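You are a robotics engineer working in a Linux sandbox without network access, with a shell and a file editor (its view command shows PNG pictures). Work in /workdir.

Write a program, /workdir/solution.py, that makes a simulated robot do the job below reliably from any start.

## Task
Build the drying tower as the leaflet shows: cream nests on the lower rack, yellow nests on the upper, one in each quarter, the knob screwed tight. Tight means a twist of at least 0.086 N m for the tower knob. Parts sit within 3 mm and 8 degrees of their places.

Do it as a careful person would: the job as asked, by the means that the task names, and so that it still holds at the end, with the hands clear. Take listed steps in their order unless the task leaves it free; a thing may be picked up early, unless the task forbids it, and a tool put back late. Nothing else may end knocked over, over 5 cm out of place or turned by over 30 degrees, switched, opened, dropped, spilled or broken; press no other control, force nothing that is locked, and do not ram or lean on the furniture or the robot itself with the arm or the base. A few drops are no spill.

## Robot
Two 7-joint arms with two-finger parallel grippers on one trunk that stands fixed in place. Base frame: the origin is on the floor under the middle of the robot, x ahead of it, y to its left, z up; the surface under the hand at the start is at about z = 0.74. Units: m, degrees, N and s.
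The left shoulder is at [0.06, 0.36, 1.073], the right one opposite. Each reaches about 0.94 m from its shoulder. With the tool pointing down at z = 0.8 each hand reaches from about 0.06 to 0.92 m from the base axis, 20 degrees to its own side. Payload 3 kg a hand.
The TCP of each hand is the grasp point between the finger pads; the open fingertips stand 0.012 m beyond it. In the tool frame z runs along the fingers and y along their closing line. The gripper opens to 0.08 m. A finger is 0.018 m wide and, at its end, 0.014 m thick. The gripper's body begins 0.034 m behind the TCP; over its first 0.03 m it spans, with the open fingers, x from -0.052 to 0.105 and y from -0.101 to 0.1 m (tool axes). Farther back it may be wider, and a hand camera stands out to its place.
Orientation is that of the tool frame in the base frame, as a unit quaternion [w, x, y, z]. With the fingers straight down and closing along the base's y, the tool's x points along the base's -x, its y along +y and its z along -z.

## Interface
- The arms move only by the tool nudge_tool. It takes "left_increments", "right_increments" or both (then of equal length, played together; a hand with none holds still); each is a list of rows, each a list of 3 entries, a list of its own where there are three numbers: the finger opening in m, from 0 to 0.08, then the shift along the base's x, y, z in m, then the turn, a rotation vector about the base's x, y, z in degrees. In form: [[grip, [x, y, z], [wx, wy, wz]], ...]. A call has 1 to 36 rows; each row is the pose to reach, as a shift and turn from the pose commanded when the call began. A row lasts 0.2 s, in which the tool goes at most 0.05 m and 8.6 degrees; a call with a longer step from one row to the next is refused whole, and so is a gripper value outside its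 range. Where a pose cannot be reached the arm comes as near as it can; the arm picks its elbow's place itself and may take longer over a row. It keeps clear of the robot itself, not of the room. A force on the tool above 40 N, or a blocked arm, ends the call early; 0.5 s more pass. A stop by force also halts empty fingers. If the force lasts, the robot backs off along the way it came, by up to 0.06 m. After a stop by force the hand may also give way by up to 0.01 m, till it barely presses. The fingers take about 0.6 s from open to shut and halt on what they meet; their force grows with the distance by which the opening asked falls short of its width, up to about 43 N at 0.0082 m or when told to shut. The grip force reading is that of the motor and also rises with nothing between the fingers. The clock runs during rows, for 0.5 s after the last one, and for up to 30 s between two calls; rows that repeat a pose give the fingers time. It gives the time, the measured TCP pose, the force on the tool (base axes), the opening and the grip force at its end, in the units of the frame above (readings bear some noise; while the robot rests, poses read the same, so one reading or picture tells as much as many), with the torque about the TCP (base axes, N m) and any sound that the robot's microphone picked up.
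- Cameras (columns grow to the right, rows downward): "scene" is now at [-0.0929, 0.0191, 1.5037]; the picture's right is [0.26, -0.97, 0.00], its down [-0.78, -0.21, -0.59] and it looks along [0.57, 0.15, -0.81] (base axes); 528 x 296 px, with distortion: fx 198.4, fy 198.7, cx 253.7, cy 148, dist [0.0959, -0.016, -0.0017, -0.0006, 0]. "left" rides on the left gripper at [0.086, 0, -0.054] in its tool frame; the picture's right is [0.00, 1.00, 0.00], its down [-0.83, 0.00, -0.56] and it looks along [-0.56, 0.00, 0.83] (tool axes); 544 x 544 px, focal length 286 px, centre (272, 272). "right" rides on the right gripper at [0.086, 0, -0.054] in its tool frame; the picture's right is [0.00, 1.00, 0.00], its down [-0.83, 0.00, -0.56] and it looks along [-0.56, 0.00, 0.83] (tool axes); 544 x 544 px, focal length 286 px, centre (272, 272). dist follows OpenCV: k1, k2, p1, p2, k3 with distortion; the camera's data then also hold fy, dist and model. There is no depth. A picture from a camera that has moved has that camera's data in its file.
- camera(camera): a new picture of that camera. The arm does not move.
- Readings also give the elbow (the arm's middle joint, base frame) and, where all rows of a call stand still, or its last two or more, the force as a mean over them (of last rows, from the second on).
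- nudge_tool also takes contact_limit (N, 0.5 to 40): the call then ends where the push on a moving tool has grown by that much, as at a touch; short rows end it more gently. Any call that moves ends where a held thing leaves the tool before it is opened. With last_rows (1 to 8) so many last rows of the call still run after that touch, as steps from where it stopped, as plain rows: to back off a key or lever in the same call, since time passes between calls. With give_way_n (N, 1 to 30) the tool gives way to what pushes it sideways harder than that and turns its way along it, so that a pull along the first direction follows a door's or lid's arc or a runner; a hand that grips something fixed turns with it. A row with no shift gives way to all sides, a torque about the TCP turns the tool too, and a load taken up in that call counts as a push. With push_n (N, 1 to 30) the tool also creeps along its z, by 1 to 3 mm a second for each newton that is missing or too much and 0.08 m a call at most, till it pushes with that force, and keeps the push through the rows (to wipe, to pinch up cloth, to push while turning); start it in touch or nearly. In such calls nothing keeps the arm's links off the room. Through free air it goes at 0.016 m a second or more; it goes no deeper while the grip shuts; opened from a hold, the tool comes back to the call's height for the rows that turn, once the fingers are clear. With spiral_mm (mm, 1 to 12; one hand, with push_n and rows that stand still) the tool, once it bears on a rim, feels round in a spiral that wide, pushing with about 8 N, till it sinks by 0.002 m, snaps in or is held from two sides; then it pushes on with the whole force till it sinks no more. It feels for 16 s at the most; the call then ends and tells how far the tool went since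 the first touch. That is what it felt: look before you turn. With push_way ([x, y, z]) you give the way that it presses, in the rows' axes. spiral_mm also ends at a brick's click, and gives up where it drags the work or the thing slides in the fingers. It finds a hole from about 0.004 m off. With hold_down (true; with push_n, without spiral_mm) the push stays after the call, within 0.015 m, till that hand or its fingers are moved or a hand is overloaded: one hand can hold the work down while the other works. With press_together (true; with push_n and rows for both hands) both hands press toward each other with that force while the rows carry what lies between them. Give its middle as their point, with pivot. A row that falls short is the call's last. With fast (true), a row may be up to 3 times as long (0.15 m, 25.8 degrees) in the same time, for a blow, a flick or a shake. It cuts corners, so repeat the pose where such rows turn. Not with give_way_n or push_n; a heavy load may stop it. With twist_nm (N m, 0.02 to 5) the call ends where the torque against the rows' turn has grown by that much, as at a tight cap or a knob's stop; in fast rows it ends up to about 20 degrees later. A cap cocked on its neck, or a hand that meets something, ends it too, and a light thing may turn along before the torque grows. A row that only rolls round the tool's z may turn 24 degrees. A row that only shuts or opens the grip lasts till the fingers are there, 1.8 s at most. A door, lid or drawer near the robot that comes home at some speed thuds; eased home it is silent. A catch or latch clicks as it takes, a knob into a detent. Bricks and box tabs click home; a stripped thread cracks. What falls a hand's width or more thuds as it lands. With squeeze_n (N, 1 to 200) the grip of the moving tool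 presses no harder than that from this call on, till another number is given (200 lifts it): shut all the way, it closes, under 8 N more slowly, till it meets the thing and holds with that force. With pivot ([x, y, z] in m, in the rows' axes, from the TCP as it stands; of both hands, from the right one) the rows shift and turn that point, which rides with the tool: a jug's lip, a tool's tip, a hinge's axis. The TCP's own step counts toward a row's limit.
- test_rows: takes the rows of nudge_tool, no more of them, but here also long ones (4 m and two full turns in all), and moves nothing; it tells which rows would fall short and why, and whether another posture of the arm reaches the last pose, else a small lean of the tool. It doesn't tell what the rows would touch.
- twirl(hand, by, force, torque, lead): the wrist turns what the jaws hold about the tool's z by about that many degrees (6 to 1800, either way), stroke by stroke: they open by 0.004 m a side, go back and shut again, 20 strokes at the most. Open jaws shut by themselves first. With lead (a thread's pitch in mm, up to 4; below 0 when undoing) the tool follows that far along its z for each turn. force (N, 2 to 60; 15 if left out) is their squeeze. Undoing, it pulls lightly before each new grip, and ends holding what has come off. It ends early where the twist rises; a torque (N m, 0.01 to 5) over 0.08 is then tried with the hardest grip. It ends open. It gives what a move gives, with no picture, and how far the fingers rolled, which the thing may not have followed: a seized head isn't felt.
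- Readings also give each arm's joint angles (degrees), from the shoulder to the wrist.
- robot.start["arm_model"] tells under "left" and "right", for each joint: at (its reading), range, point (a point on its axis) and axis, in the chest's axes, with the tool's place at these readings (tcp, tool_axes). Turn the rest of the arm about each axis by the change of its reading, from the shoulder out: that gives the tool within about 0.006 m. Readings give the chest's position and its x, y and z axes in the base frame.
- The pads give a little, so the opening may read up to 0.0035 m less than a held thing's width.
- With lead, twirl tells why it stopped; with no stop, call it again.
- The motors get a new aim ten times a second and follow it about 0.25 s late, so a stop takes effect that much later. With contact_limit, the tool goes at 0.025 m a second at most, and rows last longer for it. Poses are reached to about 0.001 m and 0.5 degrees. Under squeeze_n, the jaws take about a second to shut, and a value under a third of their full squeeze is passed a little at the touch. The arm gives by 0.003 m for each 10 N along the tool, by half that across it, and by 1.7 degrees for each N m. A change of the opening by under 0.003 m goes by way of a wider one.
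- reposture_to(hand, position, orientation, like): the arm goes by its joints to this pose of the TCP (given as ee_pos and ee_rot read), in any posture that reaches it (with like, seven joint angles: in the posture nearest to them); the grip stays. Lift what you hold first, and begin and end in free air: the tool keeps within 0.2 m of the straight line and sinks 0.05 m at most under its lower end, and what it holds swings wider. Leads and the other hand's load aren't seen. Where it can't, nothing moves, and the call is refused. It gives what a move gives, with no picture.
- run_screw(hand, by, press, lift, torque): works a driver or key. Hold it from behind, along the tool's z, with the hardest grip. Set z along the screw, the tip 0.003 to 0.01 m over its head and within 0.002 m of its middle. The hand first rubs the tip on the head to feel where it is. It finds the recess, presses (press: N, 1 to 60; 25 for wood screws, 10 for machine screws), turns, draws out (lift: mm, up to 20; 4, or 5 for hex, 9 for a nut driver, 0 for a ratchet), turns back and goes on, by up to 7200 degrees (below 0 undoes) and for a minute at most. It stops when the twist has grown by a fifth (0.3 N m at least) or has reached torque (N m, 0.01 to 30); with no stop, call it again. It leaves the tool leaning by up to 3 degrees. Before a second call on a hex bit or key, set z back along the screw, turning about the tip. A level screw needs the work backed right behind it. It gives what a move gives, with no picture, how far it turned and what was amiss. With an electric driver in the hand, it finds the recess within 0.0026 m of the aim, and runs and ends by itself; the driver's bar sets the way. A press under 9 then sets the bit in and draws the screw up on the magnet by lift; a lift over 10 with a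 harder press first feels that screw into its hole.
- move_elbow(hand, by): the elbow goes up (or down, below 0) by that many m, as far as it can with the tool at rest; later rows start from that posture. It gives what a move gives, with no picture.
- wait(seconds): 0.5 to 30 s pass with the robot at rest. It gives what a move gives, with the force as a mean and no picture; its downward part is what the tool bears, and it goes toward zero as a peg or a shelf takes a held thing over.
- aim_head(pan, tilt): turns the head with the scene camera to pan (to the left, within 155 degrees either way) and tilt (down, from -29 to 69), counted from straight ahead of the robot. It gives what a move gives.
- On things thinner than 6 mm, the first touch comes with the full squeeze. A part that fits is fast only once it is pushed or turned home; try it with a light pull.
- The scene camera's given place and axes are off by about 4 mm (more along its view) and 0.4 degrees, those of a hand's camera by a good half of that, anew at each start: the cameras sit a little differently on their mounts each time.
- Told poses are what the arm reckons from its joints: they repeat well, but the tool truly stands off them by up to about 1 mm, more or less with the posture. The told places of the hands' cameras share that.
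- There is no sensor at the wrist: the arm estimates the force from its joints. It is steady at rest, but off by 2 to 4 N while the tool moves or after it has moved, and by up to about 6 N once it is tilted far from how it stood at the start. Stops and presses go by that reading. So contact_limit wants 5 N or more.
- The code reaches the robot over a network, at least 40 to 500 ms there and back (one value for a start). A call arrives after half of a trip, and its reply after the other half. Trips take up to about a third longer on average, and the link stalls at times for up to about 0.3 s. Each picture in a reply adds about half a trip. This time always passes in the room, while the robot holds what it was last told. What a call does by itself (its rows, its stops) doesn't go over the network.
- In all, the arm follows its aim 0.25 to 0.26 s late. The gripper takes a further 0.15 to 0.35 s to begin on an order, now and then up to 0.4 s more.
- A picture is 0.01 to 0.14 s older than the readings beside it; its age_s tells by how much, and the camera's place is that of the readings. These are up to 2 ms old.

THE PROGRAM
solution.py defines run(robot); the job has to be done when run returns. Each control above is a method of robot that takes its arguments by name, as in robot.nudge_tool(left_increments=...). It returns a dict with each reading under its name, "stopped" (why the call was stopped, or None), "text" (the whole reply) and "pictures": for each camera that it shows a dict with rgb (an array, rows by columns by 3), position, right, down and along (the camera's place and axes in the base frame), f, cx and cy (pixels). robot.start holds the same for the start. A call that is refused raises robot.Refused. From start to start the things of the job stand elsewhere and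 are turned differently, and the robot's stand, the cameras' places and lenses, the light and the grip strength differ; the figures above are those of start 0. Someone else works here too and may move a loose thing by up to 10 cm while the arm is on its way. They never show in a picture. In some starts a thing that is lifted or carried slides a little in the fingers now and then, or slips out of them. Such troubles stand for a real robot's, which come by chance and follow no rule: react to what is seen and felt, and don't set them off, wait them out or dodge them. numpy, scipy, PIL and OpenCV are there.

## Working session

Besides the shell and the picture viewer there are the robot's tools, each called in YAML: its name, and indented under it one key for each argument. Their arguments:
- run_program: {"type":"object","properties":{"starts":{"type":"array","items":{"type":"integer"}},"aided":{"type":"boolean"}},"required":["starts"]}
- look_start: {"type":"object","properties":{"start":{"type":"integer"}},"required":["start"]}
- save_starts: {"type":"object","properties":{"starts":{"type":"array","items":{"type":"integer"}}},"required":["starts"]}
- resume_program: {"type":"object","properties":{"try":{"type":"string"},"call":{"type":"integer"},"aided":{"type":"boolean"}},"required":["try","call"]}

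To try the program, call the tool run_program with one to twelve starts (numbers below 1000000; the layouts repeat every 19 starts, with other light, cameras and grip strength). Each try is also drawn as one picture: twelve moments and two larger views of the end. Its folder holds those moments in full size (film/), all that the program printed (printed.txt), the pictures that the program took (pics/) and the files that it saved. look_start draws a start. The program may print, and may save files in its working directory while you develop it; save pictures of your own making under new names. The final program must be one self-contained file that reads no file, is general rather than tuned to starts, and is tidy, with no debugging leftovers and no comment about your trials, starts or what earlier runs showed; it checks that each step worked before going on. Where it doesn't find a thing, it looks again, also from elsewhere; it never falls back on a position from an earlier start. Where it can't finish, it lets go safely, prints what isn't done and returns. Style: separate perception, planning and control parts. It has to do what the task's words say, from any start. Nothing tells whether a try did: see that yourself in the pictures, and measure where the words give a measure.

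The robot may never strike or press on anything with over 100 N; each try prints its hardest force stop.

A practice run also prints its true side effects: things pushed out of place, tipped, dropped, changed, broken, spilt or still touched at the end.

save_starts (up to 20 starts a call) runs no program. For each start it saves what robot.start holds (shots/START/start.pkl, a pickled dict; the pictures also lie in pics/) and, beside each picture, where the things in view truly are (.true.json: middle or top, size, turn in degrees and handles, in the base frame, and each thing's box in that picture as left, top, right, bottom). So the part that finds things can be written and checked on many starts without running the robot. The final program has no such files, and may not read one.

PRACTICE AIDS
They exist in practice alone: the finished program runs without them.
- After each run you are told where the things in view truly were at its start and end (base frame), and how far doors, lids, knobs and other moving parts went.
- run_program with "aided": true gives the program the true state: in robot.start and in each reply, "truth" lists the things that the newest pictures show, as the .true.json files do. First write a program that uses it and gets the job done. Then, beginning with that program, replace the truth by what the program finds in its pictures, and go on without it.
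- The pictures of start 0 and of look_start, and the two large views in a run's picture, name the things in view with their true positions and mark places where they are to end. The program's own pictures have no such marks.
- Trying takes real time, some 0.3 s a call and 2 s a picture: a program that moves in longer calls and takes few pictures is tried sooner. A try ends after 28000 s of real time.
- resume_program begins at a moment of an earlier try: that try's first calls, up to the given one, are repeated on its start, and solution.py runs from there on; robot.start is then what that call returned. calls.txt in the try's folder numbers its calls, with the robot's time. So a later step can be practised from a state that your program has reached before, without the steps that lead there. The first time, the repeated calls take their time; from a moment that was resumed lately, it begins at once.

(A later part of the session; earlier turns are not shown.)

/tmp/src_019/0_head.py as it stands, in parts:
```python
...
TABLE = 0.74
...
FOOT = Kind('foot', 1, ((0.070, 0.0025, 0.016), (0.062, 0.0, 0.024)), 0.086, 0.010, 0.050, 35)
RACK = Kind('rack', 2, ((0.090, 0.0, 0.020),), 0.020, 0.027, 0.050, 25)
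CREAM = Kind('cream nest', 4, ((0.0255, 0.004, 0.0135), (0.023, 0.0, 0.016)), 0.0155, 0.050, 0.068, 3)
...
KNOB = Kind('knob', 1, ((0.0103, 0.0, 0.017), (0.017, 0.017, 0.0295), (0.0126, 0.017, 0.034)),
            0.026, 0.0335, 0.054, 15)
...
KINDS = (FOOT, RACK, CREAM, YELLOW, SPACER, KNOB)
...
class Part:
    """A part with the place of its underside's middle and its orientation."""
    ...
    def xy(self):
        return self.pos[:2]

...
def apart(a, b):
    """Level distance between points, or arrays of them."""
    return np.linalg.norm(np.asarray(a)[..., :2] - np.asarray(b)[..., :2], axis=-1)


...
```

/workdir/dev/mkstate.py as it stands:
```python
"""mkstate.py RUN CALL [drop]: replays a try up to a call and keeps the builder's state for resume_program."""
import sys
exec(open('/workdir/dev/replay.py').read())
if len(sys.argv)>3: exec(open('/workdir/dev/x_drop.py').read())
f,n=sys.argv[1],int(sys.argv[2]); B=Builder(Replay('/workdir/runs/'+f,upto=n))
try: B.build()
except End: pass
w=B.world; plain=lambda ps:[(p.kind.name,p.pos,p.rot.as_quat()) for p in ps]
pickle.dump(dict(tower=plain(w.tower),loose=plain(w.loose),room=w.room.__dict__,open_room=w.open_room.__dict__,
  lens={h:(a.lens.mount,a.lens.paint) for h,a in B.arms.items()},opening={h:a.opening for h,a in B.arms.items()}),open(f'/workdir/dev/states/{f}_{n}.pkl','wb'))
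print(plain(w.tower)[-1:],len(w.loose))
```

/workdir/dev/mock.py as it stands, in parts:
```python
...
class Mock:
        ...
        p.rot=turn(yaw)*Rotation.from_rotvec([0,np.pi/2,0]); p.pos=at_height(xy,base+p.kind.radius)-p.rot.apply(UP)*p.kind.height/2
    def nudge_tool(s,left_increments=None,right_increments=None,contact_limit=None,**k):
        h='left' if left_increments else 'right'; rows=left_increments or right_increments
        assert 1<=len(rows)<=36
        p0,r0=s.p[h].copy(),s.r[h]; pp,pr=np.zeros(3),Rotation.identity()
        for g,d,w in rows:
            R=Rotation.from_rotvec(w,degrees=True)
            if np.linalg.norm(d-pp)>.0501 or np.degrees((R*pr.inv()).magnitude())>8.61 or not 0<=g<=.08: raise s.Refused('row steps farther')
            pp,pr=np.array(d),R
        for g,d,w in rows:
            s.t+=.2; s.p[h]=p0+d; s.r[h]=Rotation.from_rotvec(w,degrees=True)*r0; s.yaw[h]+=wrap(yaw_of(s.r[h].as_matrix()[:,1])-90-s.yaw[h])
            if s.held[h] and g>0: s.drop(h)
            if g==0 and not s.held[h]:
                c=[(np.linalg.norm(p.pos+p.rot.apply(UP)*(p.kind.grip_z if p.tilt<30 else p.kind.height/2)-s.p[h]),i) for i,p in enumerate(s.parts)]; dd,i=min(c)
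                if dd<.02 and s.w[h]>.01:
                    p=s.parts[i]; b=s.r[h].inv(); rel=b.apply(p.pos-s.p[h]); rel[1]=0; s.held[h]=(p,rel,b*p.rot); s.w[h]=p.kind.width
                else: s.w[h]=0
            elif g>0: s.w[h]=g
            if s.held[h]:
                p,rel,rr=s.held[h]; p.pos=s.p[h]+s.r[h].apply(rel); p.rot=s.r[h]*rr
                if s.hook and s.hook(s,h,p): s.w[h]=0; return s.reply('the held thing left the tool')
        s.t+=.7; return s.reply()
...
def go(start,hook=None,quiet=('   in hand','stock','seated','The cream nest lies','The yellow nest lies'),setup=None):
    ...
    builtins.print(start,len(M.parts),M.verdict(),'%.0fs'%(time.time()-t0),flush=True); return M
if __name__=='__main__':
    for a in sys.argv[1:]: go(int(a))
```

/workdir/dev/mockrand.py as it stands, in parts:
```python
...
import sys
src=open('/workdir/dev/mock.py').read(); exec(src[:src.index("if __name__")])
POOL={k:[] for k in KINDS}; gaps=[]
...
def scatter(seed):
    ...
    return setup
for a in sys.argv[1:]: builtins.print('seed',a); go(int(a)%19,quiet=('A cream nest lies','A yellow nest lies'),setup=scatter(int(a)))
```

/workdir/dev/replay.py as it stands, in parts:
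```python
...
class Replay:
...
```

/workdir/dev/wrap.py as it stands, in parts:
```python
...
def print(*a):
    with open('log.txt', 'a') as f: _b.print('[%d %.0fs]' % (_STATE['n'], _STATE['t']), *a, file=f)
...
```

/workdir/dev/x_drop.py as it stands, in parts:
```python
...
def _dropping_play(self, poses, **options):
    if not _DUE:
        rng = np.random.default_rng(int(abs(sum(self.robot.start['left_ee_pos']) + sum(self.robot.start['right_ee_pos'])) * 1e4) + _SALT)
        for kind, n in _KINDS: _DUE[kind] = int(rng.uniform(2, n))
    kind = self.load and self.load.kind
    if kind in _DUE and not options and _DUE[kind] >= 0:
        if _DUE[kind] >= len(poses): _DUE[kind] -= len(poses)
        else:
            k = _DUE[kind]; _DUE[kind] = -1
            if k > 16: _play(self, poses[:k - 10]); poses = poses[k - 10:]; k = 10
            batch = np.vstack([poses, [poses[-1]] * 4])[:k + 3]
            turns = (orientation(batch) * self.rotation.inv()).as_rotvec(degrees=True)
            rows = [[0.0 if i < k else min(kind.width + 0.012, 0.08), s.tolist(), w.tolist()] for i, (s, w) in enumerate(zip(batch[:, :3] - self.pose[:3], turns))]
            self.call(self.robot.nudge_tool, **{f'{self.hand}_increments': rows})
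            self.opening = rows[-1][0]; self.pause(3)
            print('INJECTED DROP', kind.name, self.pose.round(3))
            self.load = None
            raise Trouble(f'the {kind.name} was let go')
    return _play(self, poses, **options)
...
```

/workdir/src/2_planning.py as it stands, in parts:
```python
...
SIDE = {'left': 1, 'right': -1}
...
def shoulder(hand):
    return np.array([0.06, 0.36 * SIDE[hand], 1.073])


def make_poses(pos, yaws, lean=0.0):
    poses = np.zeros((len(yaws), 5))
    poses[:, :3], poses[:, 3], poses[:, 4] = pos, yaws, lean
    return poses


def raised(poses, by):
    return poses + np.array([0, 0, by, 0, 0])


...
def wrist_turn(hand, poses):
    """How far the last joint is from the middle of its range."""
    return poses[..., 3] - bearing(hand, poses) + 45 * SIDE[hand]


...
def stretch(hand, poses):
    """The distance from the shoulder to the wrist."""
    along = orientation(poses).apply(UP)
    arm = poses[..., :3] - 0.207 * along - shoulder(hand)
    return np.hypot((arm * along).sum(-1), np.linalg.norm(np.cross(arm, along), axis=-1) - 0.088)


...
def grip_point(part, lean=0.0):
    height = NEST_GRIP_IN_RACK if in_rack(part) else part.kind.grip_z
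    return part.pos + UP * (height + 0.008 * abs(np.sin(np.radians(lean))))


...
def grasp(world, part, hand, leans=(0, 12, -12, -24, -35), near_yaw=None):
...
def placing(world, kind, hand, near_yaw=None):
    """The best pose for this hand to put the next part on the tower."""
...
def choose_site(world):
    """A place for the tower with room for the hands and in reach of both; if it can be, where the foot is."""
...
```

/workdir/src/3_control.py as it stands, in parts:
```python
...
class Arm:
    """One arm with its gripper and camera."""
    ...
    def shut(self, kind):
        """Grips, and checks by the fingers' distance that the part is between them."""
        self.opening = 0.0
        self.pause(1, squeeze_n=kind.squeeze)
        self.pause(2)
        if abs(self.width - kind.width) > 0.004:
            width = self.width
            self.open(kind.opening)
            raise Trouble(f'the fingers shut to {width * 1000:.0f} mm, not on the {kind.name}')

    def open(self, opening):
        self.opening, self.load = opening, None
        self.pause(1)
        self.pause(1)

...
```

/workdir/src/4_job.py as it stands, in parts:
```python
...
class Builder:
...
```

```bash
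cd /workdir; export OMP_NUM_THREADS=1 OPENBLAS_NUM_THREADS=1; python3 - <<'E'
exec(open('/workdir/dev/replay.py').read())
np.set_printoptions(suppress=True,precision=3,linewidth=200)
for f,rng in(('023_start66',range(519,537)),('023_start56',list(range(86,97))+list(range(128,134))+list(range(164,169)))):
    R=Replay('runs/'+f); print(f)
    for i in rng:
        n,kw,r=R.L[i]
        if n=='camera': continue
        h=kw.get('hand') or ('left' if 'left_increments' in kw else 'right')
        class Rb: start=r
        a=Arm(Rb,h)
        print(i,n[:5],h[0],a.pose,r[h+'_joint angles'],'str %.3f wt %.0f'%(stretch(h,a.pose),wrist_turn(h,a.pose)),[l[60:170] for l in r['text'].splitlines() if 'reach' in l])
E
grep -n "Not done" -B22 /tmp/m3.txt | grep -v "neither\|no yellow nest can" | cut -c1-150; tail -3 /tmp/m3.txt; grep -c seed /tmp/m3.txt
```

```text
023_start66
519 nudge r [  0.315   0.15    0.809 119.864  21.999] [44.5, 28.8, 18.4, 127.2, 36.7, 17.2, -94.5] str 0.453 wt 11 []
521 nudge r [  0.316   0.149   0.794 119.864  21.999] [45.4, 31.0, 17.7, 126.3, 38.8, 16.0, -96.8] str 0.456 wt 12 []
522 nudge r [  0.316   0.149   0.759 119.864  21.999] [44.1, 36.5, 19.2, 124.4, 39.3, 12.5, -99.2] str 0.464 wt 12 []
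523 nudge r [  0.315   0.149   0.759 119.961  22.01 ] [44.0, 36.5, 19.3, 124.5, 39.3, 12.5, -99.3] str 0.464 wt 12 []
524 nudge r [  0.315   0.149   0.759 119.961  22.01 ] [44.0, 36.5, 19.3, 124.5, 39.3, 12.5, -99.3] str 0.464 wt 12 []
525 nudge r [  0.316   0.148   0.808 119.961  22.01 ] [44.7, 28.7, 18.1, 127.3, 37.3, 17.3, -95.2] str 0.452 wt 12 []
526 nudge r [  0.36    0.131   0.812  89.86  -51.102] [80.4, 58.1, -21.4, 73.5, -4.1, 97.1, -27.9] str 0.661 wt -14 []
528 nudge r [  0.36    0.13    0.761  89.714 -55.811] [78.6, 68.1, -20.1, 63.6, -4.5, 101.2, -26.7] str 0.683 wt -14 []
529 nudge r [  0.36    0.13    0.761  89.714 -55.811] [78.7, 68.1, -20.1, 63.7, -4.5, 101.2, -26.7] str 0.683 wt -14 []
530 nudge r [  0.36    0.13    0.761  89.714 -55.811] [78.7, 68.1, -20.1, 63.7, -4.5, 101.2, -26.7] str 0.683 wt -14 []
531 nudge r [  0.36    0.13    0.761  89.714 -55.811] [78.7, 68.1, -20.1, 63.7, -4.5, 101.2, -26.7] str 0.683 wt -14 []
532 nudge r [  0.36    0.13    0.811  89.924 -55.812] [79.4, 62.0, -20.4, 67.3, -6.0, 103.4, -27.9] str 0.675 wt -14 []
534 nudge r [  0.36    0.13    0.903  89.924 -55.668] [80.2, 52.7, -20.9, 70.0, -8.9, 109.4, -29.7] str 0.669 wt -14 ['ow 3 (row 3: the arm would meet the other arm; short by 0.016 m and 0.0 degrees)']
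535 nudge r [  0.36    0.13    0.903  89.886 -55.74 ] [80.2, 52.8, -20.9, 69.8, -8.9, 109.6, -29.7] str 0.669 wt -14 ['ow 1 (row 1: the arm would meet the other arm; short by 0.038 m and 0.0 degrees)']
536 nudge r [  0.36    0.13    0.903  89.924 -55.812] [80.2, 52.8, -20.9, 69.8, -8.9, 109.6, -29.7] str 0.669 wt -14 ['ow 1 (row 1: the arm would meet the other arm; short by 0.039 m and 0.0 degrees)']
023_start56
86 nudge r [  0.51    0.13    0.955 134.089 -47.743] [49.1, 36.2, 12.8, 88.7, -53.7, 80.8, -52.2] str 0.606 wt 42 []
87 nudge r [  0.51    0.131   0.877 133.678 -48.046] [49.8, 43.4, 11.5, 88.0, -55.8, 76.7, -46.5] str 0.609 wt 41 []
89 nudge r [  0.51    0.13    0.862 133.145 -47.771] [49.8, 45.0, 11.4, 87.3, -55.6, 76.4, -46.0] str 0.610 wt 41 []
90 nudge r [  0.51    0.13    0.827 133.062 -48.084] [50.4, 49.0, 10.6, 85.7, -56.7, 74.9, -43.9] str 0.615 wt 41 []
91 nudge r [  0.51    0.13    0.827 133.062 -48.084] [50.4, 49.0, 10.6, 85.7, -56.6, 74.9, -43.9] str 0.615 wt 41 []
92 nudge r [  0.51    0.13    0.827 133.062 -48.084] [50.4, 49.0, 10.6, 85.7, -56.6, 74.9, -43.9] str 0.615 wt 41 []
93 nudge r [  0.511   0.131   0.877 132.978 -48.168] [50.0, 43.8, 11.3, 87.2, -55.3, 77.4, -46.7] str 0.611 wt 41 []
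94 nudge r [  0.525   0.119   0.823 133.144   4.414] [19.4, 43.7, 28.5, 99.6, -22.5, 41.9, -75.3] str 0.581 wt 42 []
95 nudge r [  0.523   0.116   0.898 133.064   4.363] [16.9, 36.5, 32.2, 99.2, -18.3, 51.0, -77.3] str 0.576 wt 42 []
96 nudge r [  0.523   0.117   0.906 133.077   4.363] [16.5, 35.4, 32.6, 99.9, -18.0, 50.5, -77.4] str 0.577 wt 42 []
128 nudge r [  0.524   0.122   0.82  126.667 -35.122] [44.1, 47.8, 12.7, 86.2, -46.9, 68.1, -46.6] str 0.616 wt 36 []
129 nudge r [  0.524   0.122   0.82  126.698 -35.073] [44.1, 47.8, 12.7, 86.2, -46.9, 68.1, -46.6] str 0.616 wt 36 []
130 nudge r [  0.524   0.122   0.82  126.698 -35.073] [44.1, 47.8, 12.7, 86.3, -46.9, 68.1, -46.6] str 0.616 wt 36 []
131 nudge r [  0.524   0.122   0.87  126.757 -35.298] [43.7, 42.7, 13.5, 87.7, -45.6, 70.9, -48.6] str 0.612 wt 36 []
132 nudge r [  0.535   0.11    0.825 126.488   7.49 ] [18.3, 43.3, 27.9, 99.9, -17.3, 40.9, -74.2] str 0.578 wt 37 []
133 nudge r [  0.534   0.108   0.896 126.519   7.641] [15.6, 36.1, 31.4, 100.5, -13.9, 47.8, -75.4] str 0.575 wt 37 []
164 nudge l [0.545 0.482 1.06  0.229 0.   ] [-23.9, -7.5, 9.5, 128.9, 1.4, 58.5, -14.9] str 0.455 wt 31 []
165 repos l [   0.501    0.126    1.06  -221.943    0.041] [22.9, -7.5, 5.0, 128.9, 0.7, 58.6, -194.4] str 0.455 wt -149 []
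166 nudge l [   0.528    0.112    0.871 -222.41   -35.344] [162.8, -23.8, -136.8, 149.1, 6.2, -20.0, -209.9] str 0.351 wt -150 []
168 nudge l [   0.528    0.112    0.871 -222.41   -35.344] [162.8, -23.7, -136.8, 149.1, 6.2, -20.0, -209.9] str 0.351 wt -150 ['w 1 (row 1: joint 1, 7 at its end (1 is at the shoulder); short by 0.01 m and 1.0 degrees)']
47-  [68 140s] Moving the foot to where both hands can work on it.
49-  [78 160s] Moving the foot to where both hands can work on it.
51-  [88 180s] Moving the foot to where both hands can work on it.
53-  [98 201s] Moving the foot to where both hands can work on it.
55-  [108 221s] Moving the foot to where both hands can work on it.
57-  [118 242s] Moving the foot to where both hands can work on it.
59-  [128 262s] Moving the foot to where both hands can work on it.
61-  [138 282s] Moving the foot to where both hands can work on it.
63-  [148 303s] Moving the foot to where both hands can work on it.
65-  [158 323s] Moving the foot to where both hands can work on it.
67-  [168 344s] Moving the foot to where both hands can work on it.
69:  [169 348s] Not done: rack, cream nest, cream nest, cream nest, cream nest, spacer, rack, yellow nest, yellow nest, yellow nest, yellow nest, knob
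--
220-  [343 770s] The tower is built and its knob is tight.
221-13 13 ('nests max 1.0', [('foo', 0.74), ('rac', 0.764), ('rac', 0.818), ('kno', 0.838), ('spa', 0.784)]) 31s
222-seed 52
223-  [277 670s] The tower is built and its knob is tight.
224-14 13 ('nests max 1.7', [('foo', 0.74), ('rac', 0.818), ('rac', 0.764), ('kno', 0.838), ('spa', 0.784)]) 28s
225-seed 53
226-  [30 65s] Moving the foot to where both hands can work on it.
227-  [170 314s] Moving a knob aside.
228-  [255 452s] Bringing a yellow nest nearer.
242:  [666 1385s] Not done: yellow nest, knob.
--
244-seed 54
245-  [29 64s] Moving the foot to where both hands can work on it.
246-  [275 489s] Bringing a knob nearer.
247-  [304 708s] The tower is built and its knob is tight.
248-16 13 ('nests max 1.6', [('foo', 0.74), ('rac', 0.818), ('rac', 0.764), ('kno', 0.838), ('spa', 0.784)]) 27s
249-seed 55
250-  [30 65s] Moving a spacer aside.
251-  [219 394s] Bringing a yellow nest nearer.
252-  [254 448s] Bringing a yellow nest nearer.
266:  [672 1393s] Not done: yellow nest, knob.
--
271-18 13 ('nests max 1.5', [('foo', 0.74), ('rac', 0.764), ('rac', 0.818), ('kno', 0.838), ('spa', 0.784)]) 26s
272-seed 57
273-  [29 63s] Moving a cream nest aside.
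274-  [44 86s] Moving the foot to where both hands can work on it.
275-  [317 715s] The tower is built and its knob is tight.
276-0 13 ('nests max 1.2', [('foo', 0.74), ('rac', 0.818), ('rac', 0.764), ('kno', 0.838), ('spa', 0.784)]) 30s
277-seed 58
278-  [30 65s] Moving a knob aside.
279-  [239 420s] Bringing a yellow nest nearer.
293:  [614 1203s] Not done: yellow nest, knob.
seed 71
  [274 664s] The tower is built and its knob is tight.
14 13 ('nests max 1.7', [('foo', 0.74), ('rac', 0.764), ('rac', 0.818), ('kno', 0.838), ('spa', 0.784)]) 33s
60
```

```bash
cd /workdir; export OMP_NUM_THREADS=1 OPENBLAS_NUM_THREADS=1; awk '/^seed/{s=$2} /Trouble|Not done/{print s, $0}' /tmp/m3.txt | cut -c1-110 | awk '{k=$1" "$4" "$5" "$6" "$7" "$8; if(k!=p)print; p=k}'; sed -n '/^seed 21/,/neither/p' /tmp/m3.txt; cat > /tmp/dbg.py <<'E'
import sys
src=open('/workdir/dev/mockrand.py').read(); a_=sys.argv[1:]; exec(src[:src.index("for a in sys.argv[1:]: builtins")])
np.set_printoptions(suppress=True,precision=3,linewidth=200)
class Stop(BaseException): pass
def note(self,t):
    global B; B=self; builtins.print(t); raise Stop
Builder.note=note
for a in a_:
    try: go(int(a)%19,quiet=('A cream nest lies','A yellow nest lies'),setup=scatter(int(a)))
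    except Stop:
        w=B.world; builtins.print(a,'foot',w.tower[0].pos,[(p.kind.name[:3],*p.xy.round(3).tolist()) for p in w.loose],w.lost)
        if len(w.tower)==1:
            site=choose_site(w); builtins.print('site',site,[grasp(w,w.tower[0],h,leans=(0,)) for h in SIDE])
        else:
            for p in w.loose:
                if p.kind is w.next_kind: builtins.print([grasp(w,p,h) for h in SIDE],[placing(w,p.kind,h) for h in SIDE],[apart(p.pos,shoulder(h)) for h in SIDE])
E
(python3 /tmp/dbg.py 21 53 > /tmp/a.txt & python3 /tmp/dbg.py 55 58 > /tmp/b.txt; wait); cat /tmp/a.txt /tmp/b.txt | cut -c1-400
```

```text
21   [47 97s] Trouble: neither hand can move the foot.
21   [169 348s] Not done: rack, cream nest, cream nest, cream nest, cream nest, spacer, rack, yellow nest, yel
33   [199 373s] Trouble: something new lies by the rack.
40   [290 514s] Trouble: the yellow nest has moved.
53   [279 490s] Trouble: no yellow nest can be taken and put on.
53   [666 1385s] Not done: yellow nest, knob.
55   [279 489s] Trouble: no yellow nest can be taken and put on.
55   [672 1393s] Not done: yellow nest, knob.
58   [264 459s] Trouble: no yellow nest can be taken and put on.
58   [614 1203s] Not done: yellow nest, knob.
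seed 21
  [29 63s] Moving a yellow nest aside.
  [47 97s] Moving the foot to where both hands can work on it.
  [47 97s] Trouble: neither hand can move the foot.
  [29 63s] Moving a yellow nest aside.
  [47 97s] Moving the foot to where both hands can work on it.
neither hand can move the foot
21 foot [0.819 0.049 0.74 ] [('rac', 0.456, 0.208), ('rac', 0.691, 0.389), ('cre', 0.586, -0.092), ('cre', 0.642, -0.171), ('cre', 0.601, -0.298), ('cre', 0.814, -0.279), ('yel', 0.364, -0.182), ('yel', 0.325, 0.149), ('yel', 0.489, -0.254), ('spa', 0.574, 0.018), ('kno', 0.458, -0.049), ('yel', 0.765, -0.17)] []
site [ 0.68 -0.01] [None, None]
  [30 65s] Moving the foot to where both hands can work on it.
  [170 314s] Moving a knob aside.
  [255 452s] Bringing a yellow nest nearer.
no yellow nest can be taken and put on
53 foot [0.61 0.1  0.74] [('yel', 0.946, -0.345), ('kno', 0.435, 0.145)] []
[None, None] [Option(cost=np.float64(1.228089989210469), hand='left', pose=array([ 0.647,  0.137,  0.843, 44.984,  0.   ]), gap=np.float64(0.008000000000000007)), Option(cost=np.float64(1.282813012613248), hand='right', pose=array([ 0.647,  0.137,  0.843, 44.984,  0.   ]), gap=np.float64(0.008000000000000007))] [np.float64(1.1320827654047072), np.float64(0.8862569678033441)]
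  [30 65s] Moving a spacer aside.
  [219 394s] Bringing a yellow nest nearer.
  [254 448s] Bringing a yellow nest nearer.
no yellow nest can be taken and put on
55 foot [0.484 0.086 0.74 ] [('yel', 0.94, -0.304), ('kno', 0.318, 0.103)] []
[None, None] [Option(cost=np.float64(1.161966020023929), hand='left', pose=array([   0.447,    0.049,    0.843, -135.053,    0.   ]), gap=np.float64(0.008000000000000007)), Option(cost=np.float64(1.2532262930981408), hand='right', pose=array([  0.447,   0.049,   0.843, 224.947,   0.   ]), gap=np.float64(0.008000000000000007))] [np.float64(1.102413826973182), np.float64(0.8819777121209403)]
  [30 65s] Moving a knob aside.
  [239 420s] Bringing a yellow nest nearer.
no yellow nest can be taken and put on
58 foot [0.55  0.005 0.74 ] [('yel', 0.898, -0.12), ('kno', 0.36, -0.065)] []
[None, None] [Option(cost=np.float64(1.1595886496543795), hand='left', pose=array([   0.513,   -0.032,    0.843, -135.047,    0.   ]), gap=np.float64(0.008000000000000007)), Option(cost=np.float64(1.2650652896684043), hand='right', pose=array([  0.513,  -0.032,   0.843, 224.953,   0.   ]), gap=np.float64(0.008000000000000007))] [np.float64(0.9659986632043597), np.float64(0.8720647789378703)]
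```

```bash
cd /workdir; export OMP_NUM_THREADS=1 OPENBLAS_NUM_THREADS=1; python3 - <<'E'
exec(open('/workdir/dev/replay.py').read())
np.set_printoptions(suppress=True,precision=3,linewidth=200)
for kind in (CREAM,FOOT,RACK,KNOB):
  out=[]
  for lean in (0,12,22,-12,-24,-35,-45,-55):
    ds=np.arange(.6,1,.002); yaw=0 if lean>=0 else 180
    P=make_poses([[.06+d,-.36,grip_point(Part(kind,np.array([0,0,TABLE])),lean)[2]] for d in ds],[yaw]*len(ds),lean)
    out.append((lean,round(ds[(stretch('right',P)<.705)&(stretch('right',raised(P,.05))<.705)].max(),3)))
  print(kind.name,out)
for f in sorted(glob.glob('runs/0[12]*_start*/calls.pkl')):
    st=int(f.split('start')[1].split('/')[0])
    if st%19!=8 or f<'runs/014': continue
    R=Replay(f[:-10])
    for i,(n,kw,r) in enumerate(R.L):
        if 'squeeze_n' in kw and 'right_increments' in kw and r['right_ee_pos'][0]>.88:
            class Rb: start=r
            a=Arm(Rb,'right'); print(f[5:16],i,a.pose,r['right_joint angles'],stretch('right',a.pose))
src=open('/workdir/dev/mock.py').read(); exec(src[:src.index("if __name__")])
for st in range(19):
    P=Mock(st).parts; print(st,[(k.name[:3],round(float(max(min(apart(p.pos,shoulder(h)) for h in SIDE) for p in P if p.kind is k)),2)) for k in KINDS], np.ptp([p.xy for p in P],axis=0), np.min([p.xy for p in P],axis=0))
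E
```

```text
cream nest [(0, np.float64(0.784)), (12, np.float64(0.82)), (22, np.float64(0.846)), (-12, np.float64(0.82)), (-24, np.float64(0.85)), (-35, np.float64(0.868)), (-45, np.float64(0.874)), (-55, np.float64(0.872))]
foot [(0, np.float64(0.79)), (12, np.float64(0.83)), (22, np.float64(0.858)), (-12, np.float64(0.83)), (-24, np.float64(0.862)), (-35, np.float64(0.884)), (-45, np.float64(0.894)), (-55, np.float64(0.896))]
rack [(0, np.float64(0.784)), (12, np.float64(0.822)), (22, np.float64(0.846)), (-12, np.float64(0.822)), (-24, np.float64(0.852)), (-35, np.float64(0.868)), (-45, np.float64(0.876)), (-55, np.float64(0.874))]
knob [(0, np.float64(0.784)), (12, np.float64(0.822)), (22, np.float64(0.848)), (-12, np.float64(0.822)), (-24, np.float64(0.852)), (-35, np.float64(0.87)), (-45, np.float64(0.878)), (-55, np.float64(0.876))]
018_start46 504 [  0.906  -0.3     0.76  189.867 -34.8  ] [0.8, 72.4, 5.1, 62.1, 1.5, 11.0, -190.3] 0.6857311793373441
023_start65 480 [  0.906  -0.298   0.76  190.156 -34.705] [-4.0, 73.3, 11.4, 61.6, -14.0, 11.8, -181.2] 0.6860127128080429
0 [('foo', 0.58), ('rac', 0.58), ('cre', 0.74), ('yel', 0.77), ('spa', 0.45), ('kno', 0.38)] [0.46 0.59] [ 0.335 -0.237]
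1 [('foo', 0.48), ('rac', 0.51), ('cre', 0.65), ('yel', 0.68), ('spa', 0.43), ('kno', 0.59)] [0.364 0.585] [ 0.328 -0.19 ]
2 [('foo', 0.66), ('rac', 0.62), ('cre', 0.59), ('yel', 0.48), ('spa', 0.59), ('kno', 0.51)] [0.319 0.63 ] [ 0.349 -0.368]
3 [('foo', 0.59), ('rac', 0.63), ('cre', 0.74), ('yel', 0.73), ('spa', 0.42), ('kno', 0.49)] [0.392 0.677] [ 0.398 -0.353]
4 [('foo', 0.65), ('rac', 0.57), ('cre', 0.57), ('yel', 0.64), ('spa', 0.43), ('kno', 0.37)] [0.325 0.658] [ 0.334 -0.268]
5 [('foo', 0.78), ('rac', 0.73), ('cre', 0.72), ('yel', 0.79), ('spa', 0.62), ('kno', 0.56)] [0.309 0.628] [ 0.511 -0.288]
6 [('foo', 0.7), ('rac', 0.68), ('cre', 0.55), ('yel', 0.82), ('spa', 0.59), ('kno', 0.5)] [0.384 0.603] [ 0.43  -0.299]
7 [('foo', 0.64), ('rac', 0.63), ('cre', 0.64), ('yel', 0.55), ('spa', 0.45), ('kno', 0.38)] [0.328 0.607] [ 0.362 -0.384]
8 [('foo', 0.67), ('rac', 0.75), ('cre', 0.79), ('yel', 0.85), ('spa', 0.52), ('kno', 0.58)] [0.42  0.612] [ 0.485 -0.361]
9 [('foo', 0.58), ('rac', 0.6), ('cre', 0.68), ('yel', 0.59), ('spa', 0.49), ('kno', 0.4)] [0.365 0.614] [ 0.365 -0.242]
10 [('foo', 0.59), ('rac', 0.72), ('cre', 0.78), ('yel', 0.72), ('spa', 0.41), ('kno', 0.47)] [0.315 0.623] [ 0.457 -0.155]
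11 [('foo', 0.57), ('rac', 0.52), ('cre', 0.63), ('yel', 0.47), ('spa', 0.42), ('kno', 0.47)] [0.324 0.668] [ 0.327 -0.287]
12 [('foo', 0.59), ('rac', 0.71), ('cre', 0.7), ('yel', 0.81), ('spa', 0.56), ('kno', 0.68)] [0.394 0.616] [ 0.45  -0.289]
13 [('foo', 0.55), ('rac', 0.59), ('cre', 0.68), ('yel', 0.7), ('spa', 0.42), ('kno', 0.4)] [0.384 0.545] [ 0.351 -0.267]
14 [('foo', 0.57), ('rac', 0.63), ('cre', 0.77), ('yel', 0.74), ('spa', 0.68), ('kno', 0.42)] [0.341 0.662] [ 0.438 -0.2  ]
15 [('foo', 0.72), ('rac', 0.69), ('cre', 0.74), ('yel', 0.83), ('spa', 0.61), ('kno', 0.5)] [0.355 0.674] [ 0.513 -0.254]
16 [('foo', 0.65), ('rac', 0.69), ('cre', 0.78), ('yel', 0.76), ('spa', 0.54), ('kno', 0.5)] [0.379 0.631] [ 0.462 -0.354]
17 [('foo', 0.75), ('rac', 0.67), ('cre', 0.75), ('yel', 0.75), ('spa', 0.63), ('kno', 0.56)] [0.337 0.64 ] [ 0.466 -0.288]
18 [('foo', 0.55), ('rac', 0.59), ('cre', 0.64), ('yel', 0.72), ('spa', 0.46), ('kno', 0.44)] [0.339 0.658] [ 0.356 -0.253]
```

```bash
cd /workdir; export OMP_NUM_THREADS=1 OPENBLAS_NUM_THREADS=1; cp -r src /tmp/src_023; (python3 dev/mkstate.py 023_start66 474 drop | tail -3) & (python3 dev/mkstate.py 023_start56 67 drop | tail -3;  python3 dev/mkstate.py 023_start67 399 drop | tail -3); wait; ls dev/states
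```

```text
Trouble: the rack was let go.
END at 68 nudge_tool
[('foot', array([0.54393111, 0.09132108, 0.74      ]), array([0., 0., 0., 1.]))] 11
Trouble: the knob was let go.
END at 475 nudge_tool
[('yellow nest', array([0.56966062, 0.0933394 , 0.8225    ]), array([0., 0., 0., 1.]))] 1
Trouble: the rack was let go.
END at 400 nudge_tool
[('cream nest', array([0.6259603 , 0.09206641, 0.7685    ]), array([0., 0., 0., 1.]))] 5
019_start40_348.pkl
019_start54_46.pkl
019_start55_542.pkl
023_start56_67.pkl
023_start66_474.pkl
023_start67_399.pkl
```

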